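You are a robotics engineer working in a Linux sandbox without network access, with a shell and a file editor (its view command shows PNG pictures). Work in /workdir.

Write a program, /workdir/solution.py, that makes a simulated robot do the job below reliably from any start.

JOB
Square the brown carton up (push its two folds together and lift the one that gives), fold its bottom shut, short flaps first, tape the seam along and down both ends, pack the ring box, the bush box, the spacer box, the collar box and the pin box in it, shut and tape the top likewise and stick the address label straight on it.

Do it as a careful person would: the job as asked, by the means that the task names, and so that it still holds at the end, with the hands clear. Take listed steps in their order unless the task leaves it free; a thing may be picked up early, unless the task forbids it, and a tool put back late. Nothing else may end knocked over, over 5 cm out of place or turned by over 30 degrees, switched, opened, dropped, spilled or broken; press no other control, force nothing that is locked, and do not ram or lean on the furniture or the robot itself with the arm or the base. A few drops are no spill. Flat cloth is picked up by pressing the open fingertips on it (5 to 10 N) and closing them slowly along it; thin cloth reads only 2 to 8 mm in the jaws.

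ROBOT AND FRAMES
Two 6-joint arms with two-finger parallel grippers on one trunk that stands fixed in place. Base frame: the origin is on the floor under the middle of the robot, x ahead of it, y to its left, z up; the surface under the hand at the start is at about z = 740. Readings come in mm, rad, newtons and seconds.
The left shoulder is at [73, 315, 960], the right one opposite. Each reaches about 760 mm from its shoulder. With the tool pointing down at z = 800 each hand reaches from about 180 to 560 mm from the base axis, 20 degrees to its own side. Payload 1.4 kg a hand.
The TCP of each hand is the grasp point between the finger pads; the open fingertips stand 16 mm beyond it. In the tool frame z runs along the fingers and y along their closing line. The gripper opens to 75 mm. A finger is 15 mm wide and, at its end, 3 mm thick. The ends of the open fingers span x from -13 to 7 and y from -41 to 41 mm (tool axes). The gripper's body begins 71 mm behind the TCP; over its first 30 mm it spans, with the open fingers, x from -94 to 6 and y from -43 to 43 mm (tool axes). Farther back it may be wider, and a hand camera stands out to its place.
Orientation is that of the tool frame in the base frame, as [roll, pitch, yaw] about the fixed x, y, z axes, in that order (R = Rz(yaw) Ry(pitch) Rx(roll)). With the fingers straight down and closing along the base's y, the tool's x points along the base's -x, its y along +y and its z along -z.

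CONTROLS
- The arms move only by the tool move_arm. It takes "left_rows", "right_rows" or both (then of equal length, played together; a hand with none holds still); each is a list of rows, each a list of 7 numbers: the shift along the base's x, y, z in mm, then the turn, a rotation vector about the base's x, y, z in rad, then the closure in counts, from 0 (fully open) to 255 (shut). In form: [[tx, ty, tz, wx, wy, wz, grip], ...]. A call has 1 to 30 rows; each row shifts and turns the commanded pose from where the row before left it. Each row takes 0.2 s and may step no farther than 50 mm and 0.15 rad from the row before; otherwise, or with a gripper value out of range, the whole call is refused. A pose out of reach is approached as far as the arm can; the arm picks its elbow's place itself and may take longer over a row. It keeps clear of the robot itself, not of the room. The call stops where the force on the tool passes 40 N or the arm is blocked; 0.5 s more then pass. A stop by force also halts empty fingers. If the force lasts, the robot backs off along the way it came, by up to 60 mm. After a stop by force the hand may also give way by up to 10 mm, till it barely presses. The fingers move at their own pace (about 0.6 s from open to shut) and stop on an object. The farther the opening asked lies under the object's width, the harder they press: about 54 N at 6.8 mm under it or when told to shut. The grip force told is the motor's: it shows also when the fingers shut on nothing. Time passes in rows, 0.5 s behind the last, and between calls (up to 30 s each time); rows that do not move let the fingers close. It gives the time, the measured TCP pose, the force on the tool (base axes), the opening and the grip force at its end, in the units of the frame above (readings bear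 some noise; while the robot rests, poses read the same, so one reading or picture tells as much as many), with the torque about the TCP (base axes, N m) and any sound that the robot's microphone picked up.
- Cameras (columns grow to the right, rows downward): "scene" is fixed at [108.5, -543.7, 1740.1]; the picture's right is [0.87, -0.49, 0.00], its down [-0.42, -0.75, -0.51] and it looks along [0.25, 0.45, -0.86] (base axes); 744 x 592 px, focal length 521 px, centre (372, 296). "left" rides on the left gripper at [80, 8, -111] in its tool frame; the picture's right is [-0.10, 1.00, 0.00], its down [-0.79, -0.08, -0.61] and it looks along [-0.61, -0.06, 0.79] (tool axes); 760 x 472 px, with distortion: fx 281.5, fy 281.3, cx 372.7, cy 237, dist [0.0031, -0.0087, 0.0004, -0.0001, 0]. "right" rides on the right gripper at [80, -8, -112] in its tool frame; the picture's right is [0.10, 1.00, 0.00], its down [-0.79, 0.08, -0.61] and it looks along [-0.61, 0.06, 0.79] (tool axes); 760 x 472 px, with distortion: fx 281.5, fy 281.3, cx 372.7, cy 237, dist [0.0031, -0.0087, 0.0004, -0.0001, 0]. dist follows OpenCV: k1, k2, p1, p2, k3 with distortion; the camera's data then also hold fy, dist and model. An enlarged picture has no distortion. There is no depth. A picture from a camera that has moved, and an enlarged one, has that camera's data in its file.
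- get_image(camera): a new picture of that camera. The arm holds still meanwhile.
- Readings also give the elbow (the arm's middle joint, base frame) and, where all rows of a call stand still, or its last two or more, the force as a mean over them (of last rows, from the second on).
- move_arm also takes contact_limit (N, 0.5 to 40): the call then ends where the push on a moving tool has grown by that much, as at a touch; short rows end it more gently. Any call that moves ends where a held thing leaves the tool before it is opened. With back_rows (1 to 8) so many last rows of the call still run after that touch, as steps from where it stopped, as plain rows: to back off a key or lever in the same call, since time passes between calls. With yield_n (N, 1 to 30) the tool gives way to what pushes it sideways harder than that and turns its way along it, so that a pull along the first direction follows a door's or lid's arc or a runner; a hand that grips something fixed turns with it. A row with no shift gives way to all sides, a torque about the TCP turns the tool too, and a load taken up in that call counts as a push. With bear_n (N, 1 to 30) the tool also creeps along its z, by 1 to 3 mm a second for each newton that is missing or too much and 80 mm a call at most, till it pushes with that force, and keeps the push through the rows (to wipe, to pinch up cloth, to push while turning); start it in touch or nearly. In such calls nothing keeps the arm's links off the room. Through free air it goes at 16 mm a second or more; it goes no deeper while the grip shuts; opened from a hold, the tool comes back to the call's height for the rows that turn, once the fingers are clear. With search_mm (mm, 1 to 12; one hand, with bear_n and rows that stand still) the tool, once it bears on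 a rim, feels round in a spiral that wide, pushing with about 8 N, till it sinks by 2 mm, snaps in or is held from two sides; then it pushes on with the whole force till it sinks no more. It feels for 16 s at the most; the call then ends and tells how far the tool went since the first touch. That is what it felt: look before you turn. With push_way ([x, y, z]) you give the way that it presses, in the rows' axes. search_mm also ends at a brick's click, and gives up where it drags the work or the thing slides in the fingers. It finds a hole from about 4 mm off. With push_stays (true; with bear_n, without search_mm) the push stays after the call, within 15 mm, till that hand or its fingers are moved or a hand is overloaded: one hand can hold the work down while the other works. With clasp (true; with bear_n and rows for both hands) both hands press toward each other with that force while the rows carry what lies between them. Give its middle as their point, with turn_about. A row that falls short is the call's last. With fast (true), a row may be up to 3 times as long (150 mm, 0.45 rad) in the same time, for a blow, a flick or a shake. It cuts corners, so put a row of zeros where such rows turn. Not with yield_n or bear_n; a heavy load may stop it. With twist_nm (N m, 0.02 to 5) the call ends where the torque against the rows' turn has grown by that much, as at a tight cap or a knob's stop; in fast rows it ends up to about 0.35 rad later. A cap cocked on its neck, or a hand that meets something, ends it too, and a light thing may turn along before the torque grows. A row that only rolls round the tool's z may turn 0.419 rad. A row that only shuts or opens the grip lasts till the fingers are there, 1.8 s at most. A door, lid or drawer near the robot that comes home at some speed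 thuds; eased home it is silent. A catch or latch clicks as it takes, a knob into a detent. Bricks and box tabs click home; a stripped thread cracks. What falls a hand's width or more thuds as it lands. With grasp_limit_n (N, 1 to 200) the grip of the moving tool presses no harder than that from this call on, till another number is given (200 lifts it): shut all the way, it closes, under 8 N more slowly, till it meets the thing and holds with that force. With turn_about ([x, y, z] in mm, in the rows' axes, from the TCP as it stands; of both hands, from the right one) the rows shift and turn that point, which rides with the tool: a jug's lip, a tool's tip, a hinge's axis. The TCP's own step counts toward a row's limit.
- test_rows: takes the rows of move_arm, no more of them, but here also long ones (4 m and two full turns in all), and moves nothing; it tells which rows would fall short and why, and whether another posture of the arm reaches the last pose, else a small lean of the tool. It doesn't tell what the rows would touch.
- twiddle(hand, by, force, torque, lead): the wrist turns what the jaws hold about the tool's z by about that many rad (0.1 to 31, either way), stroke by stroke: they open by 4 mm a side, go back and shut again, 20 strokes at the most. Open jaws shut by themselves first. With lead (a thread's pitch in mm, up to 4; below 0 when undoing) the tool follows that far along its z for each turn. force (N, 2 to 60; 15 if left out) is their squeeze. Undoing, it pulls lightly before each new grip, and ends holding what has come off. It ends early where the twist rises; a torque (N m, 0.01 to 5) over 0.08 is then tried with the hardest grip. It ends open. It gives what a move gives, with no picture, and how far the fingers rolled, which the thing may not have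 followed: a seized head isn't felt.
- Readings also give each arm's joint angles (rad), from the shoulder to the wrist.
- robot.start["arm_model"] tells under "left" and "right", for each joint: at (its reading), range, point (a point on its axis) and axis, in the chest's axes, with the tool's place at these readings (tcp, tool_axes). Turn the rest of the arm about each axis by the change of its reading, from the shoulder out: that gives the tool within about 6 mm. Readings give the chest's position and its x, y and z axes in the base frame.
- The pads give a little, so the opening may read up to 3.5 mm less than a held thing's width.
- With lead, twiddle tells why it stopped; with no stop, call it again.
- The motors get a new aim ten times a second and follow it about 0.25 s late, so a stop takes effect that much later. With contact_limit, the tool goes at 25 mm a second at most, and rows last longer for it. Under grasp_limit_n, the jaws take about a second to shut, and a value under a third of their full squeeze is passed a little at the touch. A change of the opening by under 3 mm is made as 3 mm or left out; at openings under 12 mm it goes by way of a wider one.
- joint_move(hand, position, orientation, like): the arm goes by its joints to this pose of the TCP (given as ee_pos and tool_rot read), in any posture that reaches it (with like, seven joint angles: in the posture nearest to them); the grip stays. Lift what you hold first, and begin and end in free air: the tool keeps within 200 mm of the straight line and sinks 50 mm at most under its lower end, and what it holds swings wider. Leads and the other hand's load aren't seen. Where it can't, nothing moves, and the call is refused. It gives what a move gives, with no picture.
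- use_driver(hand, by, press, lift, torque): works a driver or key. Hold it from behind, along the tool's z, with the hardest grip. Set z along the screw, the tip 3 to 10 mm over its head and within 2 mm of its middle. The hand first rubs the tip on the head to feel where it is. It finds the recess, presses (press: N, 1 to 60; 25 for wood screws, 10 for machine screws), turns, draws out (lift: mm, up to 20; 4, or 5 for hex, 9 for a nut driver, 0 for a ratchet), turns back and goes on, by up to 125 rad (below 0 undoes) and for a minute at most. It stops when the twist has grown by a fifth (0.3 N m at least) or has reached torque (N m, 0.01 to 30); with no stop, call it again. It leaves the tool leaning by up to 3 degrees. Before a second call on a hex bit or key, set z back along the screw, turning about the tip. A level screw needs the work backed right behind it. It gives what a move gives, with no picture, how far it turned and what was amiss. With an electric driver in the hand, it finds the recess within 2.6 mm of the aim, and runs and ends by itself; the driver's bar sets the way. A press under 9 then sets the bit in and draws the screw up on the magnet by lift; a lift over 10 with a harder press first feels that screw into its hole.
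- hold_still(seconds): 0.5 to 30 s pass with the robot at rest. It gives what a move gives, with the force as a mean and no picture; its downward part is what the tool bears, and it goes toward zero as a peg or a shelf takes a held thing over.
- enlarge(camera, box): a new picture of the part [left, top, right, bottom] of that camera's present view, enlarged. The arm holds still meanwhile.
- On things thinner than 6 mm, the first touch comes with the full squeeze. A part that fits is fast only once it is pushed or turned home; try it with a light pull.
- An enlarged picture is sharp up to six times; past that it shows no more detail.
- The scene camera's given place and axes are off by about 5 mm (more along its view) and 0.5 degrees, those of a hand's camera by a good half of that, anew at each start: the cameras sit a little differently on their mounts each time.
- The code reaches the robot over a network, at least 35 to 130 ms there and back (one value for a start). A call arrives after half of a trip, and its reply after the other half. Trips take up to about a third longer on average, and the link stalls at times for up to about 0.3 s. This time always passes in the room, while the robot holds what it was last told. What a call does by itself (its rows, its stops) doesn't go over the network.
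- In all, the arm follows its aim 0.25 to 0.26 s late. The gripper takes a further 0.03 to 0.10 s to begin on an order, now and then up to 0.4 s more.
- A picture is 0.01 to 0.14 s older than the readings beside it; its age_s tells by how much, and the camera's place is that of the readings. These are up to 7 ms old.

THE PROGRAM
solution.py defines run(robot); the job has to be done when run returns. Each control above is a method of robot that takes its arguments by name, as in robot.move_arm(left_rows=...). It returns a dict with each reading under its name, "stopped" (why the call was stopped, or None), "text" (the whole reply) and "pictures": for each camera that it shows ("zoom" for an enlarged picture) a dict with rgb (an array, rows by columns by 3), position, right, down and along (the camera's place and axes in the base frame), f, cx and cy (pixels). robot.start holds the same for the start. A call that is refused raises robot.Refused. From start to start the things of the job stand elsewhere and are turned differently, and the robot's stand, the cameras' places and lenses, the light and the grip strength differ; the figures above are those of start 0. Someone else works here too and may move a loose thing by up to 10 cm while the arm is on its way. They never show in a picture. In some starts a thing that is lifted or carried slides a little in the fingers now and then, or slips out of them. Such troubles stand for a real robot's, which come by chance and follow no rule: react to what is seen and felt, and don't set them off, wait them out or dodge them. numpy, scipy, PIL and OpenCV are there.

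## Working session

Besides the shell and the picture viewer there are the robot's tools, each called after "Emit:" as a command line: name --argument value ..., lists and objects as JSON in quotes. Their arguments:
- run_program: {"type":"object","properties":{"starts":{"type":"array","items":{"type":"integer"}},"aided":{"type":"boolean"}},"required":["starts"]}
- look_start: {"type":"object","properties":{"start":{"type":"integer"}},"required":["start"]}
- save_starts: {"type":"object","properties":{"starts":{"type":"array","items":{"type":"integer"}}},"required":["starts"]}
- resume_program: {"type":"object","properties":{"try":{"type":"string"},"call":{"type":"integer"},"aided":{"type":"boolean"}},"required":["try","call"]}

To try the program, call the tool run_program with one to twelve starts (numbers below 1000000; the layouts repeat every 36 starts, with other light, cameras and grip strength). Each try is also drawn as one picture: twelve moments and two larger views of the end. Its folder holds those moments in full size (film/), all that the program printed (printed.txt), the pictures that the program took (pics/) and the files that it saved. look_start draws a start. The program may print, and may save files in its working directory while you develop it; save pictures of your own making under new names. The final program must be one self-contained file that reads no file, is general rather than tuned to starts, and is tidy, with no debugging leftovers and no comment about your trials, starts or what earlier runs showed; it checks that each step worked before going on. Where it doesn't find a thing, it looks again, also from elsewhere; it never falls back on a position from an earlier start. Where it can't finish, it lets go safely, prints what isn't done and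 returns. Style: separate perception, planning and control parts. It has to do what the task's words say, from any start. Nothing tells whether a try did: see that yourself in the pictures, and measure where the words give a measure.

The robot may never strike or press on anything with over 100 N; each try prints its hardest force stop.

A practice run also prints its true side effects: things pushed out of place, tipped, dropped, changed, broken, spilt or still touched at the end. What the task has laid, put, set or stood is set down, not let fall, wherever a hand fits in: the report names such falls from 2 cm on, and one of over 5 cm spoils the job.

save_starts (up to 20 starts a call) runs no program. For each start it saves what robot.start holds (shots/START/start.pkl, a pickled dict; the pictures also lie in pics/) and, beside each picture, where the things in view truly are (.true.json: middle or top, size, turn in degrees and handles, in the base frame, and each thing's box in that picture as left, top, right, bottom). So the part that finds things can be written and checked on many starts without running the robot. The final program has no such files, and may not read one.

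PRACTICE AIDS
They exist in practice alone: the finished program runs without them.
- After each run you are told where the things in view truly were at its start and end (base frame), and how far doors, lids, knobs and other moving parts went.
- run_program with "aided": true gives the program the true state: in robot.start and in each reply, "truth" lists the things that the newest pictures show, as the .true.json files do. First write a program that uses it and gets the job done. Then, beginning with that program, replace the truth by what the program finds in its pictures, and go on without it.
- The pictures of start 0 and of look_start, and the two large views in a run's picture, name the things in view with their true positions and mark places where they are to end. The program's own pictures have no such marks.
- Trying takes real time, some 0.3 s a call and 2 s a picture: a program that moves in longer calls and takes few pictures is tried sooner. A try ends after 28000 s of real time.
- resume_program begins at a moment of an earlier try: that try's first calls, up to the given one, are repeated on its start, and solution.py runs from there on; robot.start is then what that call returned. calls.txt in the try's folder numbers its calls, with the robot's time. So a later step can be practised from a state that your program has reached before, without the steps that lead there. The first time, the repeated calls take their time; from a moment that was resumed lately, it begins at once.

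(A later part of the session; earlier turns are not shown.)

```bash
cd /workdir; cat src/20_views.py src/22_fitting.py
```

```text
# =============================================================================
# Perception: pictures, and where the hand cameras truly are
# =============================================================================

GRIPPER_OUTLINE = np.array([[130, 472], [130, 322], [620, 322], [620, 472]])      # its body, in pixels


class View:
    """An undistorted picture of a hand's camera."""

    def __init__(self, hand, picture, read, bend, gap):
        self.hand, self.read, self.bend = hand, read, bend      # joint readings, and the joints' known give
        self.f, self.centre = picture['f'], vec(picture['cx'], picture['cy']) - 0.5
        lens = np.array([[self.f, 0, self.centre[0]], [0, picture.get('fy', self.f), self.centre[1]], [0, 0, 1]])
        pinhole = np.array([[self.f, 0, self.centre[0]], [0, self.f, self.centre[1]], [0, 0, 1]])
        rgb = np.asarray(picture['rgb'], np.uint8)
        maps = cv2.initUndistortRectifyMap(lens, vec(*picture.get('dist', [0] * 5)), None, pinhole,
                                           rgb.shape[1::-1], cv2.CV_32FC1)
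        self.rgb = cv2.remap(rgb, *maps, cv2.INTER_CUBIC, borderMode=cv2.BORDER_REPLICATE)
        self.pose = Pose(vec(*picture['position']), axes(picture['along'], picture['right']))
        self.mount = tool_pose(hand, read).inverse() @ self.pose
        self.usable = np.zeros(rgb.shape[:2], np.uint8)
        self.usable[3:-3, 3:-3] = 1
        cv2.fillPoly(self.usable, [GRIPPER_OUTLINE], 0)
        for finger in finger_points(gap):
            outline = cv2.convexHull(np.int32(self.project(tool_pose(hand, read).at(finger))))
            cv2.fillPoly(self.usable, [outline], 0)
            cv2.polylines(self.usable, [outline], True, 0, 16)
        self.tints = self.shades = None
        self.arms = []      # the other arm, which may stand in the way

    def project(self, points):
        """Pixels of the points; those behind the camera fall far outside."""
        local = self.pose.local(points)
        depth = local[..., 2:]
        return np.where(depth > 5, self.centre + self.f * local[..., :2] / np.maximum(depth, 5), -1e4)

    def rays(self, pixels):
        flat = (np.asarray(pixels, float) - self.centre) / self.f
        return np.concatenate([flat, np.ones_like(flat[..., :1])], axis=-1) @ self.pose.R.T

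    def on_level(self, pixels, z):
        rays = self.rays(pixels)
        return self.pose.p + rays * (z - self.pose.p[2]) / np.minimum(rays[..., 2:], -1e-6)

    def shows(self, pixels):
        return sample(self.usable, pixels, cv2.INTER_NEAREST) > 0


def sample(image, pixels, how=cv2.INTER_LINEAR):
    """The image's values at pixels given in an array of any shape; 0 outside."""
    flat = np.asarray(pixels, np.float32).reshape(-1, 2)
    padded = np.zeros((-(-max(len(flat), 1) // 1024) * 1024, 2), np.float32)
    padded[:len(flat)] = flat
    values = cv2.remap(image, padded.reshape(-1, 1024, 2), None, how)
    return values.reshape((-1,) + image.shape[2:])[:len(flat)].reshape(np.shape(pixels)[:-1] + image.shape[2:])


def features(view):
    """Places (on the plane at unit depth) and descriptors of the view's features."""
    grey = cv2.cvtColor(view.rgb, cv2.COLOR_RGB2GRAY)
    grey = cv2.convertScaleAbs(grey, alpha=230.0 / max(np.percentile(grey, 99), 60))
    points, codes = cv2.SIFT_create(2000, contrastThreshold=0.014).detectAndCompute(grey, view.usable)
    if not points:
        return np.zeros((0, 2)), np.zeros((0, 128), np.float32)
    places = (np.array([point.pt for point in points]) - 0.25 - view.centre) / view.f
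    return places, np.sqrt(codes / (codes.sum(axis=1, keepdims=True) + 1e-6))


def matches(first, second):
    """Index pairs of the features that two views have in common."""
    if min(len(first[0]), len(second[0])) < 12:
        return []
    likeness = first[1] @ second[1].T
    rows, best = np.arange(len(likeness)), likeness.argmax(axis=1)
    top, mutual = likeness[rows, best].copy(), likeness.argmax(axis=0)[best] == rows
    likeness[rows, best] = 0
    kept = rows[mutual & (1 - top < 0.55 * (1 - likeness.max(axis=1)))]
    if len(kept) < 10:
        return []
    _, fitting = cv2.findEssentialMat(first[0][kept], second[0][best[kept]], np.eye(3), cv2.RANSAC, 0.999, 0.004)
    kept = [] if fitting is None or fitting.sum() < 10 else kept[fitting.ravel() > 0]
    return [(i, best[i]) for i in kept]


def track_features(views):
    """For each sighting of a feature that three or more views show: its view, its feature and its place."""
    found = [features(view) for view in views]
    firsts = np.cumsum([0] + [len(places) for places, _ in found])
    links = np.array([(firsts[a] + i, firsts[b] + j) for a, b in combinations(range(len(views)), 2)
                      for i, j in matches(found[a], found[b])]).reshape(-1, 2)
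    graph = sparse.coo_matrix((np.ones(len(links)), links.T), shape=(firsts[-1],) * 2)
    feature = sparse.csgraph.connected_components(graph, directed=False)[1]
    view = np.repeat(np.arange(len(views)), np.diff(firsts))
    _, pair, repeats = np.unique(feature * len(views) + view, return_inverse=True, return_counts=True)
    kept = repeats[pair] == 1
    kept &= np.bincount(feature, kept)[feature] >= 3
    places = np.vstack([places for places, _ in found])
    return view[kept], np.unique(feature[kept], return_inverse=True)[1], places[kept]


class Bundle:
    """Features seen from several views, as a measure of how well the views' poses fit together."""

    def __init__(self, views):
        self.views = views
        self.view, self.feature, places = track_features(views)
        rays = np.column_stack([places, np.ones(len(places))])
        self.rays = rays / np.linalg.norm(rays, axis=1, keepdims=True)
        self.trust, self.depth = np.ones(len(rays)), np.full(len(rays), 500.0)
        self.points = self.errors = None

    def summed(self, index, values):
        total = np.zeros((index.max() + 1,) + values.shape[1:])
        np.add.at(total, index, values)
        return total

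    def equations(self, tolerance):
        """Normal equations for a shift and turn of each view, with the features' points eliminated."""
        count, focal = len(self.views), self.views[0].f
        eyes = np.array([view.pose.p for view in self.views])[self.view]
        ways = np.einsum('nij,nj->ni', np.array([view.pose.R for view in self.views])[self.view], self.rays)
        across = np.eye(3) - ways[:, :, None] * ways[:, None, :]
        for _ in range(3):
            weight = across * (self.trust * (focal / self.depth / tolerance) ** 2)[:, None, None]
            spread = np.linalg.inv(self.summed(self.feature, weight) + 1e-9 * np.eye(3))
            self.points = (spread @ self.summed(self.feature, weight @ eyes[..., None]))[..., 0]
            sight = self.points[self.feature] - eyes
            ahead = (sight * ways).sum(axis=1)
            self.depth = np.maximum(ahead, 100)
            self.errors = np.linalg.norm(sight - ways * ahead[:, None], axis=1) * focal / self.depth
            self.trust = np.where(ahead > 100, 1, 1e-3) / (1 + (self.errors / tolerance) ** 2) + 1e-6
        motion = np.concatenate([np.broadcast_to(-np.eye(3), across.shape), np.cross(np.eye(3), sight[:, None])], axis=2)
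        weighted = motion.transpose(0, 2, 1) @ weight
        coupling = np.zeros((count, len(spread), 6, 3))
        coupling[self.view, self.feature] = weighted
        left, right = (part.transpose(0, 2, 1, 3).reshape(6 * count, -1) for part in (coupling @ spread, coupling))
        normal, slope = -left @ right.T, np.zeros(6 * count)
        for i in range(count):
            own, rows = self.view == i, slice(6 * i, 6 * i + 6)
            normal[rows, rows] += (weighted[own] @ motion[own]).sum(axis=0)
            slope[rows] = (weighted[own] @ sight[own][..., None]).sum(axis=0)[:, 0]
        return normal, slope

    def sights(self):
        """The lines of sight (eye, point) to the features that three or more views agree on."""
        good = self.errors < 1.0
        good &= np.bincount(self.feature, good)[self.feature] >= 3
        return np.array([view.pose.p for view in self.views])[self.view[good]], self.points[self.feature[good]]


FAULT_SIZES = vec(1.2, 0.6, 0.7, 2, 2, 2.2, 2.2, 2.2, 2.2, 0.2, 0.2, 0.2)     # joints, camera's shift and turn
PLAY_SIZES = vec(0.05, 0.05, 0.05, 0.07, 0.07, 0.07)


def camera_pose(view, fault, play=0.0):
    """Where a view was taken from, given the faults of its arm's joints and of its camera's mount."""
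    mount = Pose(view.mount.p + fault[6:9], from_rotvec(np.radians(fault[9:])) @ view.mount.R)
    return tool_pose(view.hand, view.read + view.bend + fault[:6] + play) @ mount


def calibrate(views):
    """Each hand's faults such that the views agree, and their lines of sight. The views are put right."""
    bundle, hands = Bundle(views), list(SIDE)
    sizes = np.concatenate([FAULT_SIZES] * 2 + [PLAY_SIZES] * len(views))
    values = np.zeros(len(sizes))
    for tolerance in (20, 10, 5, 3, 2, 1, 1, 0.7, 0.7, 0.7, 0.7):
        effect = np.zeros((6 * len(views), len(values)))
        for i, view in enumerate(views):
            own, play = 12 * hands.index(view.hand) + np.arange(12), 24 + 6 * i + np.arange(6)
            view.pose = camera_pose(view, values[own], values[play])
            moved = [camera_pose(view, values[own] + step, values[play]) for step in 1e-3 * np.eye(12)]
            rates = 1e3 * np.array([np.r_[pose.p - view.pose.p, to_rotvec(pose.R @ view.pose.R.T)] for pose in moved]).T
            effect[6 * i:6 * i + 6, own], effect[6 * i:6 * i + 6, play] = rates, rates[:, :6]
        normal, slope = bundle.equations(tolerance)
        values -= np.linalg.solve(effect.T @ normal @ effect + np.diag(sizes ** -2), effect.T @ slope + values / sizes ** 2)
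    if len(bundle.sights()[0]) < 400:
        raise Trouble('the pictures do not fit together')
    return {hand: values[12 * i:12 * i + 12] for i, hand in enumerate(hands)}, bundle.sights()


# =============================================================================
# Perception: colours, and shapes fitted to edges
# =============================================================================

HUES = {'card': (-51, 22, 0.17, 0.62), 'tape': (-60, 20, 0.55, 3), 'yellow': (-80, 20, 0.6, 3),
        'red': (-4, 22, 0.45, 3), 'blue': (142, 28, 0.35, 3), 'green': (-157, 28, 0.35, 3)}     # hue, give, saturations


def ramp(values, low, high):
    return np.clip((values - low) / (high - low), 0, 1)


def raw_tints(view):
    """Red to green, blue to green and brightness of each pixel, as logarithms."""
    red, green, blue = cv2.split(np.log(cv2.GaussianBlur(view.rgb, (0, 0), 0.8).astype(np.float32) + 6))
    return cv2.merge([red - green, blue - green, green])


def table_samples(view):
    """The tints of pixels that may show bare table."""
    pixels = np.mgrid[4:view.rgb.shape[1]:6, 4:view.rgb.shape[0]:6].reshape(2, -1).T
    places, tints = view.on_level(pixels, TABLE), sample(raw_tints(view), pixels)
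    return tints[view.shows(pixels) & (np.abs(places[:, 0] - 450) < 200) & (np.abs(places[:, 1]) < 560)
                 & (np.hypot(tints[:, 0], tints[:, 1] + 0.08) < 0.25)]


def table_tint(views):
    return np.median(np.vstack([table_samples(view) for view in views]), axis=0)


def balance(view, usual):
    """Measure the view's tints from the table's, which is about the usual one."""
    samples, grey = table_samples(view), usual
    for width in (1.5, 1.0, 0.8, 0.8):
        weights = np.exp(-0.5 * (((samples - grey) / (width * vec(0.07, 0.08, 0.2))) ** 2).sum(axis=1))
        grey = (weights @ samples + 10 * usual) / (weights.sum() + 10)
    view.tints = raw_tints(view) - grey.astype(np.float32)
    view.shades = cv2.GaussianBlur(view.rgb.astype(np.float32), (0, 0), 0.6) / np.float32(math.exp(grey[2]))


def likeness(tints, colour):
    """How much tints are of the named colour, from 0 to 1."""
    saturation, light = np.hypot(tints[..., 0], tints[..., 1]), tints[..., 2]
    if colour == 'white':
        return ramp(saturation, 0.22, 0.12) * ramp(light, 0.08, 0.25)
    if colour == 'dark':
        return ramp(saturation, 0.4, 0.25) * ramp(light, -0.25, -0.45)
    if colour == 'table':
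        return ramp(saturation, 0.13, 0.08) * ramp(np.abs(light + 0.08), 0.38, 0.28)
    hue, give, least, most = HUES[colour]
    off = np.abs(wrap(np.degrees(np.arctan2(tints[..., 1], tints[..., 0])) - hue))
    return ramp(off, 1.4 * give, 0.7 * give) * ramp(saturation, 0.7 * least, 1.2 * least) * ramp(saturation, 1.2 * most, 0.85 * most)


def hidden(eye, points, solids):
    """Which of the points the solids hide from the eye."""
    out = np.zeros(points.shape[:-1], bool)
    short = 1 - 2.5 / np.linalg.norm(points - eye, axis=-1)
    for solid in (solid for solid in solids if not isinstance(solid, Relief)):
        half = solid.half if isinstance(solid, Block) else vec(0.85 * solid.radius, 0.85 * solid.radius, solid.half)
        half, start = half - np.minimum(0.6, half / 2), solid.pose.local(eye)
        way = solid.pose.local(points) - start
        way[np.abs(way) < 1e-9] = 1e-9
        a, b = (-half - start) / way, (half - start) / way
        out |= np.maximum(np.minimum(a, b).max(axis=-1), 0) < np.minimum(np.maximum(a, b).min(axis=-1), short)
    return out


def colour_at(views, points, colour, hiders=(), unseen=0.0):
    """The mean likeness to a colour of each point, over the views that show it."""
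    total, weight = np.full(points.shape[:-1], 0.02 * unseen), np.full(points.shape[:-1], 0.02)
    for view in views:
        pixels, sight = view.project(points), view.pose.p - points
        distance = np.linalg.norm(sight, axis=-1)
        good = view.shows(pixels) * ramp(sight[..., 2] / distance, 0.2, 0.8) * np.minimum(400 / distance, 1.3)
        good *= ~hidden(view.pose.p, points, hiders + view.arms) if hiders else 1
        total += good * likeness(sample(view.tints, pixels), colour)
        weight += good
    return total / weight


def level_grid(low, high, z, step):
    x, y = np.mgrid[low[0]:high[0]:step, low[1]:high[1]:step]
    return np.stack([x, y, np.full(x.shape, float(z))], axis=-1)


def patch(low, high, step=4.0):
    return level_grid(low, np.add(high, 0.1), 0, step).reshape(-1, 3)


def frame_around(half_x, half_y):
    """Points in a band round a rectangle."""
    points = patch((-half_x - 13, -half_y - 13), (half_x + 13, half_y + 13))
    return points[(np.abs(points[:, 0]) > half_x + 4) | (np.abs(points[:, 1]) > half_y + 4)]


def best_matches(views, pattern, low, high, yaws, count=3, step=3.0):
    """The places (x, y, yaw) between low and high where the table best shows a pattern.

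    The pattern lists patches: their height, colour, weight and points."""
    border = step * int(max(np.linalg.norm(points, axis=1).max() for *_, points in pattern) / step + 2)
    grid = {z: level_grid(np.subtract(low, border), np.add(high, border), z, step) for z, *_ in pattern}
    maps = {key: colour_at(views, grid[key[0]], key[1]).astype(np.float32) for key in {part[:2] for part in pattern}}
    reach, scores = int(border / step), []
    for yaw in yaws:
        score = 0
        for z, colour, weight, points in pattern:
            stencil = np.zeros((2 * reach + 1,) * 2, np.float32)
            np.add.at(stencil, tuple(np.rint(points @ rot_z(yaw).T / step + reach).astype(int).T[:2]), weight / len(points))
            score = score + cv2.matchTemplate(maps[z, colour], stencil, cv2.TM_CCORR)
        scores.append(score)
    best, turn = np.max(scores, axis=0), np.argmax(scores, axis=0)
    peaks = np.argwhere(best == ndimage.maximum_filter(best, int(40 / step)))
    peaks = sorted(map(tuple, peaks), key=lambda peak: -best[peak])[:count]
    return [(best[peak], vec(low[0] + step * peak[0], low[1] + step * peak[1], yaws[turn[peak]])) for peak in peaks]


def edge_points(solid, step):
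    """Points on a solid's edges in its own frame, each with its edge's way, its two faces and its least width."""
    if isinstance(solid, Drum):
        out = ring((0, 0, 0), 1.0, int(6.3 * solid.radius / step))
        return np.array([np.r_[solid.radius * way + solid.half * UP, np.cross(UP, way), UP, way, 20] for way in out])
    rows, ways = [], np.eye(3)
    for axis, first, second in product(range(3), (1, -1), (1, -1)):
        a, b, half = ways[(axis + 1) % 3] * first, ways[(axis + 2) % 3] * second, solid.half
        if half[axis] > 5:
            width = 2 * min(half[(axis + 1) % 3], half[(axis + 2) % 3])
            rows += [np.r_[(a + b) * half + t * ways[axis], ways[axis], a, b, width]
                     for t in np.linspace(4 - half[axis], half[axis] - 4, int(2 * half[axis] / step) + 1)]
    return np.array(rows)


def edges_in(view, solids, samples, hiders):
    """Which of the solids' edge points the view shows, with their pixels and the ways across them."""
    points, ways, facing = [], [], []
    for solid, rows in zip(solids, samples):
        sight = solid.pose.local(view.pose.p) - rows[:, :3]
        first, second = (sight * rows[:, 6:9]).sum(axis=1) > 0, (sight * rows[:, 9:12]).sum(axis=1) > 0
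        facing.append((first != second) | (first & (rows[:, 12] > 15)))
        points.append(solid.pose.at(rows[:, :3]))
        ways.append(rows[:, 3:6] @ solid.pose.R.T)
    points, ways = np.vstack(points), np.vstack(ways)
    pixels = view.project(points)
    index = np.flatnonzero(np.concatenate(facing) & view.shows(pixels))
    index = index[~hidden(view.pose.p, points[index], list(solids) + list(hiders) + view.arms)]
    along = view.project(points[index] + ways[index]) - pixels[index]
    across = along[:, ::-1] * (1, -1) / (np.linalg.norm(along, axis=1, keepdims=True) + 1e-9)
    return index, pixels[index], across


def edge_strengths(view, pixels, across, offsets):
    """How sharply the colour changes across an edge at each of the offsets from it."""
    line = pixels[:, None] + across[:, None] * offsets[:, None]
    along = across[:, None, ::-1] * (1, -1)
    change = sum(sample(view.shades, line + t * along + across[:, None]) - sample(view.shades, line + t * along - across[:, None])
                 for t in (-2, 0, 2))
    return np.linalg.norm(change, axis=-1) / 3 * view.shows(line)


def edge_support(views, solids, hiders=(), step=8.0, give=1.0):
    """How clearly the views show the solids' edges, from 0 to 1, and at how many points that was tried."""
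    samples, found = [edge_points(solid, step) for solid in solids], [np.zeros(0)]
    for view in views:
        _, pixels, across = edges_in(view, solids, samples, hiders)
        found.append(ramp(edge_strengths(view, pixels, across, give * vec(-1, 0, 1)).max(axis=1), 0.04, 0.2))
    found = np.concatenate(found)
    return found.sum() / (len(found) + 3), len(found)


def fit_edges(views, build, start, leeway, hiders=(), reaches=(8, 6, 4, 3, 2, 2), step=8.0):
    """The values near start for which the solids build(values) lie on the views' edges. Reaches are in mm."""
    values, leeway = np.array(start, float), np.asarray(leeway, float)
    samples = [edge_points(solid, step) for solid in build(values)]

    def points_for(trial):
        return np.vstack([solid.pose.at(rows[:, :3]) for solid, rows in zip(build(trial), samples)])

    for reach in reaches:
        solids, points = build(values), points_for(values)
        moved = np.array([points_for(values + nudge) for nudge in 0.1 * np.eye(len(values))])
        rates, misses, weights, widths = [], [], [], []
        for view in views:
            index, pixels, across = edges_in(view, solids, samples, hiders)
            if len(index) < 4:
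                continue
            width = max(2.0, reach * view.f / np.median(view.pose.local(points[index])[:, 2]))
            offsets = np.linspace(-width, width, 2 * int(width * 2) + 1)
            strength = edge_strengths(view, pixels, across, offsets)
            inner = strength[:, 1:-1]
            peaks = (inner >= strength[:, :-2]) & (inner > strength[:, 2:])
            merit = peaks * ramp(inner, 0.04, 0.3) * np.exp(-(offsets[1:-1] / width) ** 2)
            rows, best = np.arange(len(index)), merit.argmax(axis=1)
            a, b, c = (strength[rows, best + k] for k in range(3))
            misses.append(offsets[best + 1] + (offsets[1] - offsets[0]) * np.clip((c - a) / (2 * (2 * b - a - c) + 1e-9), -1, 1))
            rates.append(10 * ((view.project(moved[:, index]) - pixels) * across).sum(axis=-1).T)
            weights.append(merit[rows, best])
            widths.append(np.full(len(index), width))
        if not rates:
            break
        rates, misses, weights, widths = (np.concatenate(part) for part in (rates, misses, weights, widths))
        change = np.zeros(len(values))
        for _ in range(4):
            trust = 0.1 * weights / (1 + (3 * (misses - rates @ change) / widths) ** 2)
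            change = np.linalg.solve(rates.T @ (rates * trust[:, None]) + np.diag(leeway ** -2),
                                     rates.T @ (trust * misses) + (start - values) / leeway ** 2)
        values += change
    return values
```

```bash
cd /workdir; cat src/24_things.py; cat dev/t23.py
```

```text
# =============================================================================
# Perception: the things on the table
# =============================================================================

BOXES = {'ring box': ('blue', (72, 54, 40)), 'bush box': ('yellow', (70, 48, 34)), 'spacer box': ('green', (66, 46, 30)),
         'collar box': ('white', (64, 50, 32)), 'pin box': ('red', (70, 40, 28))}
BENCH = (vec(190, -660), vec(760, 660))        # where things are looked for


def found(views, pattern, build, yaws, region, hiders=(), least=0.6):
    """The place (x, y, yaw) of a thing that shows as a pattern of colours and has the edges of build(place)."""
    best = (0, None)
    for score, start in best_matches(views, pattern, *region, yaws):
        if score > max(least, best[0] - 1):
            place = fit_edges(views, build, start, (10, 10, 10), hiders)
            support, count = edge_support(views, build(place), hiders)
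            best = max(best, ((score + support) * (support > 0.4 and count > 12), place), key=lambda option: option[0])
    return best[1]


def find_flat(views, region=BENCH):
    """The frame of the flat carton."""
    middle = vec(0, -85, 0)
    pattern = [(TABLE + 10, 'card', 1.0, patch((-132, -200), (132, 200), 8)), (TABLE + 10, 'card', -1.0, frame_around(137, 205))]

    def frame(place):
        return flat_pose(*place) @ Pose(-middle, np.eye(3))

    place = found(views, pattern, lambda place: flat_solids(frame(place)), np.arange(-60, 61, 2.0), region)
    return None if place is None else frame(place)


def box_on_table(place, size):
    return Block(flat_pose(*place, TABLE + size[2] / 2), vec(*size) / 2)


def find_box(views, name, region=BENCH, hiders=()):
    """The box as a block whose x is its longer level side."""
    colour, size = BOXES[name]
    x, y, top = size[0] / 2, size[1] / 2, TABLE + size[2]
    ends = patch((0.58 * x, 3 - y), (x - 3, y - 3), 3)
    pattern = [(top, colour, 0.8, np.vstack([ends, -ends])), (top, colour, -0.5, frame_around(x, y)),
               (top, 'white', 0.35, patch((-0.4 * x, 6 - y), (0.4 * x, y - 6), 3))]
    place = found(views, pattern, lambda place: [box_on_table(place, size)], np.arange(0, 180, 7.5), region, hiders, 0.5)
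    return None if place is None else box_on_table(place, size)


def find_gun(views, region=BENCH, yaws=np.arange(-180, 180, 4.0)):
    """The frame of the tape gun as it lies on its side."""
    top, hub = TABLE + GUN_HEIGHT + 26, vec(*GUN_ROLL[:2], 0)
    pattern = [(top, 'red', 0.4, ring(hub, 24, 24)), (top, 'tape', 0.3, ring(hub, 45, 36)),
               (top - 10, 'red', 0.4, patch((-54, -4), (54, 4)))]

    def build(place):
        gun = flat_pose(*place, TABLE + GUN_HEIGHT)
        return gun_solids(gun)[:2] + [drum(gun, GUN_ROLL, 36, 27)]

    place = found(views, pattern, build, yaws, region)
    return None if place is None else flat_pose(*place, TABLE + GUN_HEIGHT)


def find_label(views, region=BENCH):
    """The frame of the label on its feeder, x away from its free end."""
    sides = patch((-25, 44), (75, 54))
    pattern = [(LABEL_HEIGHT, 'white', 0.8, patch((-52, -34), (52, 34))),
               (LABEL_HEIGHT, 'dark', 0.5, np.vstack([sides, sides * (1, -1, 1), patch((63, -50), (80, 50))]))]
    place = found(views, pattern, lambda place: [Block(flat_pose(*place, LABEL_HEIGHT), LABEL_HALF)],
                  np.arange(-90, 90, 4.0), region)
    return None if place is None else flat_pose(*place, LABEL_HEIGHT)


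def table_edge(views, hiders, middle, way, length, reach):
    """The line (a point, and its yaw) near middle and about along way where the table's colour ends most clearly."""
    across = np.cross(UP, way)
    steps, offsets = np.arange(-length / 2, length / 2, 8.0), np.arange(-reach - 50, reach + 51, 2.0)
    points = middle + steps[:, None, None] * way + offsets[:, None] * across
    total, count = 0, 1.0
    for view in views:
        pixels = view.project(points)
        shown = view.shows(pixels) & ~hidden(view.pose.p, points, view.arms + hiders)
        tints, both = sample(view.tints, pixels) * (2, 2, 1), (shown[:, 4:] & shown[:, :-4])[..., None]
        total, count = total + both * np.clip(tints[:, 4:] - tints[:, :-4], -0.15, 0.15), count + both
    change, rows = total / count, np.arange(len(steps))[:, None]
    columns = np.flatnonzero(np.abs(offsets[2:-2]) <= reach)
    options = []
    for turn in np.arange(-4, 4.1, 0.2):
        line = change[rows, columns + np.rint(steps * sin(turn) / 2).astype(int)[:, None]]
        parts = sum(np.linalg.norm(part.sum(axis=0), axis=-1) ** 0.5 for part in np.array_split(line, 6))
        options.append((parts.max(), offsets[2:-2][columns[parts.argmax()]], turn))
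    _, offset, turn = max(options)
    return middle + offset * across, turn


def find_table(views, known):
    """The table's top as a thin block."""
    hiders = [solid._replace(half=solid.half + 8) for solid in known + STAND if isinstance(solid, Block)]
    front, yaw = table_edge(views, hiders, vec(240, 0, TABLE), vec(0, 1, 0), 1040, 140)
    frame = Pose(front, rot_z(yaw))
    left, right = (frame.local(table_edge(views, hiders, frame.at(190, y, 0), frame.R[:, 0], 340, 120)[0])[1]
                   for y in (600, -600))
    return block(frame, (0, right, -30), (900, left, 0))


def on_table(table, points):
    """How far within the table's edges the points lie."""
    return (table.half - np.abs(table.pose.local(points)))[..., :2].min(axis=-1)


def find_relief(views, sights, table, known):
    """Whatever else stands on the table: as high as no bare table and no feature is seen through it."""
    corner, cell = vec(100, -760, TABLE), 8.0
    grid = level_grid(corner, (940, 760), TABLE, cell)
    suspect = (colour_at(views, grid, 'table') < 0.25) & (on_table(table, grid) > 12)
    for solid in known:
        suspect &= solid.distance(grid + (0, 0, solid.pose.p[2] - TABLE)) > 24
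    standing = ndimage.binary_opening(suspect, np.ones((3, 3)))
    heights, (parts, count) = np.zeros(standing.shape), ndimage.label(standing)
    areas = np.bincount(parts[standing], minlength=count + 1)
    standing &= areas[parts] > 25
    bare = [cv2.erode(np.uint8(likeness(view.tints, 'table') * (view.tints[..., 2] < 0.12) > 0.7) & view.usable, np.ones((7, 7)))
            for view in views]
    for level in (12, 24, 40, 56, 72, 88, 104, 128, 160, 200, 250, 320):
        heights[standing] = level
        points = grid[standing] + level * UP
        standing[standing] = sum(sample(mask, view.project(points), cv2.INTER_NEAREST) * ~hidden(view.pose.p, points, view.arms)
                                 for view, mask in zip(views, bare)) < 2
        standing &= ((np.bincount(parts[standing], minlength=count + 1) > 0.6 * areas) | (areas > 400))[parts]
    eyes, points = sights
    line = (points + np.linspace(0.01, 0.6, 70)[:, None, None] * (eyes - points) - corner).reshape(-1, 3)
    index = np.rint(line[:, :2] / cell).astype(int)
    inside = ((index >= 0) & (index < heights.shape)).all(axis=1)
    ceiling = np.full(heights.shape, np.inf)
    np.minimum.at(ceiling, tuple(index[inside].T), line[inside, 2])
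    heights = np.minimum(heights, np.maximum(ndimage.grey_closing(ndimage.minimum_filter(ceiling, 3), 6) + cell, 12))
    return Relief(corner, cell, ndimage.grey_dilation(ndimage.grey_opening(heights, 3), footprint=ndimage.generate_binary_structure(2, 1)))
exec(open('/workdir/dev/surv.py').read())
tiles=[]
for s in map(int,sys.argv[1:]):
    V,f,sights=ready(s); t=time.time(); ff='view/found%d.pkl'%s
    if not os.path.exists(ff):
        R={'K':find_flat(V),'F':find_label(V),'G':find_gun(V)}
        for n in BOXES: B=find_box(V,n,hiders=feeder_solids(R['F'])); R[n]=B and B.pose
        pickle.dump(plain(R),open(ff,'wb'))
    R=unplain(pickle.load(open(ff,'rb'))); t=time.time()
    known=flat_solids(R['K'])+feeder_solids(R['F'])+gun_solids(R['G'])+[Block(R[n],vec(*BOXES[n][1])/2) for n in BOXES if R[n]]
    T=find_table(V,known); t1=time.time(); Rl=find_relief(V,sights,T,known); print(s,T.pose.at(-450,0,0),T.pose.yaw,T.half*2,'%.1f %.1f'%(t1-t,time.time()-t1))
    pickle.dump((plain(T),Rl.heights),open('view/relief%d.pkl'%s,'wb'))
    im=cv2.applyColorMap(np.uint8(np.clip(Rl.heights*255/320,0,255)),cv2.COLORMAP_TURBO)[...,::-1].copy(); im[Rl.heights==0]=255
    im=cv2.resize(im,None,fx=3,fy=3,interpolation=cv2.INTER_NEAREST); px=lambda P: np.int32((P[:,1::-1]-Rl.corner[1::-1])/8*3+1)
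    for k in known+[T]: cv2.polylines(im,[cv2.convexHull(px(k.points(20)))],True,(0,0,0),1)
    tiles.append(im[::-1,::-1])
while len(tiles)%3: tiles.append(tiles[0]*0)
Image.fromarray(np.vstack([np.hstack(tiles[i:i+3]) for i in range(0,len(tiles),3)])).save('view/a.png')
```

```bash
cd /workdir/dev; for f in e9 e10 e1 e2 e3 e4 e5; do echo "#### $f"; cat $f.py; done
```

```text
#### e9
def stop_pose(K,y,z=-1.0): return K@placed((0,y,z),rot_x(-48)@DOWN,(0,3,16))
def straddle(K,th,gap,dy=0,dz=0):
    lean=np.interp(th,[8,25,80,135],[25,40,38,22])
    return K@placed((0,-120-170*cos(th)+dy+gap*cos(lean),7.4+170*sin(th)+dz),rot_x(lean)@DOWN,(0,gap/2,16))
def dragto(g,M,K,G):
    def T(K,z): return {'left':K@placed((0,70,z),rot_y(-12)@DOWN,TIP),'right':K@placed((0,-200,z),rot_y(-12)@DOWN,TIP)}
    g.jaws(left=0,right=0); M.move(**T(K,40)); M.move(50,**T(K,14))
    P={h:pressing(-5*UP) for h in SIDE}
    M.move(40,push=P,rest=1,**T(K,9)); M.move(80,push=P,**T(G,9)); M.move(60,**T(G,50)); g.zoom(K.at(0,-80,0),300)
def where(g,K): 
    l=K.local(g['left'].pose.at(0,3,16)); r=K.local(g['right'].pose.at(0,g['right'].opening/2,16)); print('   tips',l,r,'span %.1f'%(l[1]-r[1])); return l,r
def crack(g,M,K):
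    gap=16; g.jaws(left=0,right=gap)
    def P(F,up=0,dl=2.5): return {'left':pressing(K.R@vec(0,-F,-dl-max(up,0))),'right':pressing(K.R@vec(0,F,up))}
    M.move(left=stop_pose(K,146,30),right=straddle(K,2,gap,-7,30)); 
    M.move(50,left=stop_pose(K,146,4),right=straddle(K,2,gap,-7,6)); g.settle(*SIDE)
    M.move(30,push=P(0,-2,2),rest=1,left=stop_pose(K,144),right=straddle(K,2,gap,-7,-1)); where(g,K)
    M.move(35,push=P(0,-2,2),left=stop_pose(K,106),right=straddle(K,2,gap,12,-1)); l,r=where(g,K)
    K=K.shifted(K.R[:,1]*(l[1]-121))
    M.move(30,push=P(8,-2),rest=2,left=stop_pose(K,121),right=straddle(K,2,gap,0,-1)); l,r=where(g,K)
    M.move(40,push=P(12,1),left=stop_pose(K,121),right=straddle(K,9,gap,0,-1)); l,r=where(g,K)
    for F in (17,23):
        M.move(40,push=P(F,F/12),rest=2,left=stop_pose(K,121),right=straddle(K,10,gap,0,-1)); l,r=where(g,K)
    M.move(40,push=P(7,.6),rest=1,left=stop_pose(K,121),right=straddle(K,12,gap,0,-1)); l,r=where(g,K)
    M.move(60,push=P(5.5,0),left=stop_pose(K,121),right=[straddle(K,t,gap,0,-1) for t in (20,30,40)]); l,r=where(g,K); g.see(K.at(0,-80,60))
    return K
def overbend(g,M,K,top):
    def P(F,up=0,dl=2.5): return {'left':pressing(K.R@vec(0,-F,-dl)),'right':pressing(K.R@vec(0,F,up))}
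    gap=26; g['right'].grip=closure(gap)
    M.move(70,push=P(5,-1),left=stop_pose(K,121),right=[straddle(K,t,gap,0,-1) for t in np.linspace(45,90,7)]); where(g,K); g.see(K.at(0,-80,60))
    M.move(50,push=P(4.5,-3),left=stop_pose(K,122),right=[straddle(K,t,gap,0,-1) for t in np.linspace(95,108,3)]); where(g,K); g.see(K.at(0,-80,60))
    for ts in (np.linspace(110,122,4),np.linspace(125,top,4)):
        M.move(40,push={'right':pressing(K.R@vec(0,2,-7))},left=[stop_pose(K,122+max(0,78*math.tan(rad(t-90))-24),3) for t in ts],right=[straddle(K,t,gap,0,-1) for t in ts]); where(g,K); g.see(K.at(0,-40,60))
    g.mark('bent')
    M.move(60,left=stop_pose(K,210,30),right=[straddle(K,t,gap,-2,2) for t in np.linspace(top-5,95,5)]); where(g,K); g.see(K.at(0,-40,60))
    M.move(60,right=[straddle(K,85,gap,-10,15),straddle(K,80,gap,-40,45)]); g.see(K.at(0,-40,60)); g.call('hold_still',seconds=5); g.see(K.at(0,-40,60))
@guarded
def run(g):
    W=TW(g); M=Mover(g,W); G=flat_pose(400,15,0)
    dragto(g,M,flat_frame(g),G); g.mark('dragged')
    K=crack(g,M,flat_frame(g)); g.mem['K']=K; g.mark('cracked')
    if opened(g)>20: overbend(g,M,K,138)
#### e10
def stop_pose(K,y,z=-1.0): return K@placed((0,y,z),rot_x(-48)@DOWN,(0,3,16))
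def straddle(K,th,gap,dy=0,dz=0):
    lean=np.interp(th,[8,25,80,135],[25,40,38,22])
    return K@placed((0,-120-170*cos(th)+dy+gap*cos(lean),7.4+170*sin(th)+dz),rot_x(lean)@DOWN,(0,gap/2,16))
def dragto(g,M,K,G):
    def T(K,z): return {'left':K@placed((0,70,z),rot_y(-12)@DOWN,TIP),'right':K@placed((0,-200,z),rot_y(-12)@DOWN,TIP)}
    g.jaws(left=0,right=0); M.move(**T(K,40)); M.move(50,**T(K,14))
    P={h:pressing(-5*UP) for h in SIDE}
    M.move(40,push=P,rest=1,**T(K,9)); M.move(80,push=P,**T(G,9)); M.move(60,**T(G,50)); g.zoom(K.at(0,-80,0),300)
def where(g,K): 
    l=K.local(g['left'].pose.at(0,3,16)); r=K.local(g['right'].pose.at(0,g['right'].opening/2,16)); print('   tips',l,r,'span %.1f'%(l[1]-r[1])); return l,r
def crack(g,M,K):
    gap=16; g.jaws(left=0,right=gap)
    def P(F,up=0,dl=2.5): return {'left':pressing(K.R@vec(0,-F,-dl-max(up,0))),'right':pressing(K.R@vec(0,F,up))}
    M.move(left=stop_pose(K,146,30),right=straddle(K,2,gap,-7,30)); 
    M.move(50,left=stop_pose(K,146,4),right=straddle(K,2,gap,-7,6)); g.settle(*SIDE)
    M.move(30,push=P(0,-2,2),rest=1,left=stop_pose(K,144),right=straddle(K,2,gap,-7,-1)); where(g,K)
    M.move(35,push=P(0,-2,2),left=stop_pose(K,106),right=straddle(K,2,gap,12,-1)); l,r=where(g,K)
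    K=K.shifted(K.R[:,1]*(l[1]-121))
    M.move(30,push=P(8,-2),rest=2,left=stop_pose(K,121),right=straddle(K,2,gap,0,-1)); l,r=where(g,K)
    M.move(40,push=P(12,1),left=stop_pose(K,121),right=straddle(K,9,gap,0,-1)); l,r=where(g,K)
    for F in (17,23):
        M.move(40,push=P(F,F/12),rest=2,left=stop_pose(K,121),right=straddle(K,10,gap,0,-1)); l,r=where(g,K)
    M.move(40,push=P(7,.6),rest=1,left=stop_pose(K,121),right=straddle(K,12,gap,0,-1)); l,r=where(g,K)
    M.move(60,push=P(5.5,0),left=stop_pose(K,121),right=[straddle(K,t,gap,0,-1) for t in (20,30,40)]); l,r=where(g,K); g.see(K.at(0,-80,60))
    return K
def overbend(g,M,K,top):
    def P(F,up=0,dl=2.5): return {'left':pressing(K.R@vec(0,-F,-dl)),'right':pressing(K.R@vec(0,F,up))}
    gap=26; g['right'].grip=closure(gap)
    M.move(70,push=P(5,-1),left=stop_pose(K,121),right=[straddle(K,t,gap,0,-1) for t in np.linspace(45,90,7)]); where(g,K); g.see(K.at(0,-80,60))
    M.move(50,push=P(4.5,-3),left=stop_pose(K,122),right=[straddle(K,t,gap,0,-1) for t in np.linspace(95,108,3)]); where(g,K); g.see(K.at(0,-80,60))
    for ts in (np.linspace(110,122,4),np.linspace(125,top,4)):
        M.move(40,push={'right':pressing(K.R@vec(0,2,-7))},left=[stop_pose(K,122+max(0,78*math.tan(rad(t-90))-24),3) for t in ts],right=[straddle(K,t,gap,0,-1) for t in ts]); where(g,K); g.see(K.at(0,-40,60))
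    g.mark('bent')
    M.move(60,left=stop_pose(K,210,30),right=[straddle(K,t,gap,-2,2) for t in np.linspace(top-5,95,5)]); where(g,K); g.see(K.at(0,-40,60))
    M.move(60,right=[straddle(K,85,gap,-10,15),straddle(K,80,gap,-40,45)]); g.see(K.at(0,-40,60)); g.call('hold_still',seconds=5); g.see(K.at(0,-40,60))
@guarded
def run(g):
    W=TW(g); M=Mover(g,W); K=flat_frame(g); gap=26
    g.call('hold_still',seconds=8)
    M.move(60,left=stop_pose(K,210,30),right=[straddle(K,t,gap,-2,2) for t in np.linspace(130,100,5)]); where(g,K)
    M.move(60,right=[straddle(K,90,gap,-10,20),straddle(K,85,gap,-40,45)]); g.see(K.at(0,-40,60)); g.call('hold_still',seconds=25); g.see(K.at(0,-40,60))
#### e1
@guarded
def run(g):
    U={**SHUT_FLAPS,'near':45,'far':45}
    W=TW(g,true_carton(g,U,SHUT_FLAPS,-1)); M=Mover(g,W); print(W.carton.pose.p)
    M.carry(slide_path(W.carton,flat_pose(465,-55,32,W.carton.pose.p[2])),(0,15),11); g.mark('shifted')
    g.see(vec(400,-200,780),330); W.carton=true_carton(g,U,SHUT_FLAPS,-1); print(W.carton.pose.p,W.carton.pose.yaw)
    G=gun_pose(g); P=G@TAPE_GRASP; g.jaws(right=50); M.travel(right=P.shifted(0,0,60)); M.move(70,right=P); g.settle('right'); g.jaws(3,right=0)
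    W.held.add('gun'); a=g['right']; a.load=(GUN_WEIGHT,TAPE_GRASP.inverse().at(GUN_MIDDLE)); a.carried=gun_solids(TAPE_GRASP.inverse())
    M.move(80,right=P.shifted(0,0,70)); T=Taper(M,TAPE_GRASP); g.jaws(left=72)
    M.travel(right=T.hand(-215,-20,-20),left=roof_pose(T.seam,10,95)); M.move(80,left=roof_pose(T.seam,0,68)); g.settle(*SIDE); g.see(T.seam.p,200); g.mark('over')
    for z,f,gap in ((27,5,72),(6,9,60),(1,11,36)):
        g['left'].grip=closure(gap); M.move(50,push={'left':pressing(-f*UP)},rest=1,left=roof_pose(T.seam,0,z))
    T.prop,T.weight=g['left'].aim,11; g.see(T.seam.p,200); g.mark('held')
    T.roll((-160,-TAB,-15),speed=70); g.settle('right'); g.mark('ready')
    for F in (2,3,4,5,6,7):
        heard=T.roll((-WALL,-TAB,-15),push=(F,0),rest=1); print(F,T.roller,heard); T.anchor(0,-WALL)
        if heard: break
    g.mark('stuck')
    T.roll((-WALL,-10,-15),push=(F+.5,0)); print(T.roller); T.anchor(0,-WALL); g.see(T.seam.at(-60,0,0),170)
    T.roll((-WALL-3,-8,-15),(-WALL,18,-15),(-98,20,-15),speed=50); print(T.roller)
    for F in (2,3,4,5,6):
        heard=T.roll((-100,12,-12),push=(0,-F),rest=1); print(F,T.roller,heard)
        if heard: break
    T.roll((-50,12,-10),push=(.5,-F-.5)); print(T.roller); g.see(T.seam.at(-60,0,0),170); g.mem['seam']=T.seam; g.mark('run')
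#### e2
@guarded
def run(g):
    W=TW(g,true_carton(g,SHUT_FLAPS,SHUT_FLAPS,-1)); M=Mover(g,W); W.held.add('gun'); T=Taper(M,TAPE_GRASP); T.seam=g.mem['seam']; S=T.seam
    print({k:v for k,v in g.T['leaflet'].items()} if 'leaflet' in g.T else '')
    M.move(70,left=[roof_pose(S,6,12),roof_pose(S,40,45)]); g['left'].grip=closure(10)
    M.travel(left=tool_pose('left',vec(-45,10,95,45,88,50))); g.mark('free')
    T.roll((0,12,0),(60,12,15),(113,12,30),push=(.5,-6.5),speed=45); print(T.roller); T.anchor(2,12)
    T.roll((115,18,30),(142,17,50),(146,-14,62),speed=45); g.settle('right'); print(T.roller); g.see(S.p,200); g.mark('round')
    R=g['right'].body._replace(q=solve_arm('right',T.hand(132,-TAB,62))[0])
    P=best_prop(S,body_solids(R)+body_solids(g['right'].body)); print(S.local(P.at(TIP)),solve_arm('left',P))
    M.travel(left=P.shifted(0,0,25)); T.prop,T.weight=P,11
    T.roll((138,-14,62),rest=1); g.see(S.p,200); g.mark('propped')
    for F in (3,4,5,6,7):
        heard=T.roll((WALL,-14,62),push=(-F,0),rest=1); print(F,T.roller,heard); T.anchor(0,WALL)
        if heard: break
    T.roll((WALL,-TAB,62),push=(-F-.7,0)); print(T.roller); g.see(S.p,200); g.mark('stuck')
    T.roll((WALL+6,-TAB,62)); M.move(60,left=P.shifted(0,0,30)); T.prop=None
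    M.travel(left=tool_pose('left',vec(-45,10,95,45,88,50)))
    T.roll((190,-10,58),(200,60,45),speed=80); g.see(S.p,200)
    M.travel(right=T.hand(-150,120,0)); W.held.clear()
    G=flat_pose(325,-330,-82,769); P=G@TAPE_GRASP; W.held.add('gun'); M.travel(right=P.shifted(0,0,50)); M.move(60,right=P.shifted(0,0,-1)); g['right'].load=None; g['right'].carried=[]
    M.move(right=P); g.jaws(3,right=50); M.move(right=P.shifted(0,0,70)); g.see(vec(420,-150,800),330); W.held.clear(); g.mark('gun down')
    M.travel(left=look_pose(S.at(124,0,-30),S.at(280,0,70))); g.shot('left')
#### e3
def pinch(F,x,z,pitch,roll=1): return F@placed((x,0,z),axes((cos(pitch),0,-sin(pitch)),(0,roll,0)),TIP)
@guarded
def run(g):
    W=TW(g,true_carton(g,SHUT_FLAPS,SHUT_FLAPS,-1)); M=Mover(g,W); t=g.T['address label']; print(t,g.T['label feeder'])
    F=flat_pose(*t['centre'][:2],t['yaw']+90,t['centre'][2]); g.mem['F']=F
    for r in (1,-1): print(r,solve_arm('left',pinch(F,-42,0,20,r)),room_at('left',solve_arm('left',pinch(F,-42,0,20,r))[0],hand_points(24),W.solids('feeder')))
    g.jaws(left=26); M.travel(left=pinch(F,-85,2,20)); g.settle('left'); g.shot('left'); g.zoom(F.at(-40,0,0),110)
    M.move(40,left=pinch(F,-42,-2,20)); g.settle('left'); g.shot('left'); g.mark('around')
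    g.jaws(3,left=0); g.shot('left'); print(g['left'].opening); g.mark('pinched')
    for x,z in ((-60,5),(-100,12),(-150,20),(-190,50)):
        M.move(50,left=pinch(F,x,z,20)); g.shot('left'); print(g['left'].force,g.T['address label']['centre'])
    g.zoom(F.at(-130,0,30),140); g.mark('off')
#### e4
def pinch(F,x,z,pitch,roll=1): return F@placed((x,0,z),axes((cos(pitch),0,-sin(pitch)),(0,roll,0)),TIP)
def dab(L,x,y,z,lean=25): return L@placed((x,y,z),axes((-sin(lean),0,-cos(lean)),(1,0,0)),(0,0,16))
@guarded
def run(g):
    W=TW(g,true_carton(g,SHUT_FLAPS,SHUT_FLAPS,-1)); M=Mover(g,W); S=W.carton.seam; print(S.p)
    L=S@Pose(vec(0,42,0),rot_z(180)); g.mem['L']=L
    def tell(): 
        t=g.T['address label']; print('label',L.local(t['centre']),wrap(t['yaw']+90-L.yaw,180),t['size'],t['tilt'],vec(*t['foot_top_z'])-L.p[2],g['left'].force)
    g['left'].carried=[block(ORIGIN,(-38,-45,0),(38,45,110))]
    M.travel(left=pinch(L,-42,90,20),right=dab(L,130,0,70)); g['left'].carried=[]; g.settle('left'); g.zoom(L.p,130); tell(); g.shot('right'); g.mark('over')
    for z in (60,45,30,15):
        M.move(40,left=pinch(L,-42,z,20)); g.settle('left'); g.zoom(L.p,130); tell()
    g.shot('right'); g.shot('left')
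    M.move(40,left=pinch(L,-42,8,28)); g.settle('left'); g.zoom(L.p,130); tell(); g.mark('low')
    g.jaws(right=0); M.move(80,right=dab(L,42,0,20)); g.settle('right')
    M.move(30,push={'right':pressing(-5*UP)},rest=2,right=dab(L,42,0,0)); print(L.local(g['right'].pose.at(TIP))); g.zoom(L.p,130); tell(); g.mark('pressed')
#### e5
def pinch(F,x,z,pitch,roll=1): return F@placed((x,0,z),axes((cos(pitch),0,-sin(pitch)),(0,roll,0)),TIP)
def dab(L,x,y,z,lean=25): return L@placed((x,y,z),axes((-sin(lean),0,-cos(lean)),(1,0,0)),(0,0,16))
@guarded
def run(g):
    W=TW(g,true_carton(g,SHUT_FLAPS,SHUT_FLAPS,-1)); M=Mover(g,W); S=W.carton.seam; L=g.mem['L']
    def tell(): 
        t=g.T['address label']; print('label',L.local(t['centre']),wrap(t['yaw']+90-L.yaw,180),t['size'],t['tilt'],vec(*t['foot_top_z'])-L.p[2],g['left'].force)
    M.move(40,right=[dab(L,42,0,12),dab(L,5,0,14,35)]); g.zoom(L.p,110); tell()
    M.move(30,push={'right':pressing(-6*UP)},rest=2,right=dab(L,5,0,0,35)); g.zoom(L.p,110); tell()
    g.jaws(2,left=9); g.zoom(L.p,110); tell(); g.mark('opened')
    for x,z in ((-55,10),(-70,12),(-100,20)):
        M.move(30,left=pinch(L,x,z,28)); g.zoom(L.p,110); tell()
    M.move(left=pinch(L,-190,70,28)); g.mark('away')
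    M.move(40,right=[dab(L,5,0,14,35),dab(L,-38,0,25,35)]); g.zoom(L.p,110); tell()
    M.move(30,push={'right':pressing(-6*UP)},rest=2,right=dab(L,-38,0,0,35)); g.zoom(L.p,110); tell()
    M.move(40,right=[dab(L,-38,0,25,35)]); M.move(right=dab(L,130,0,70,35)); g.zoom(L.p,110); tell(); g.shot('left'); g.mark('done')
```

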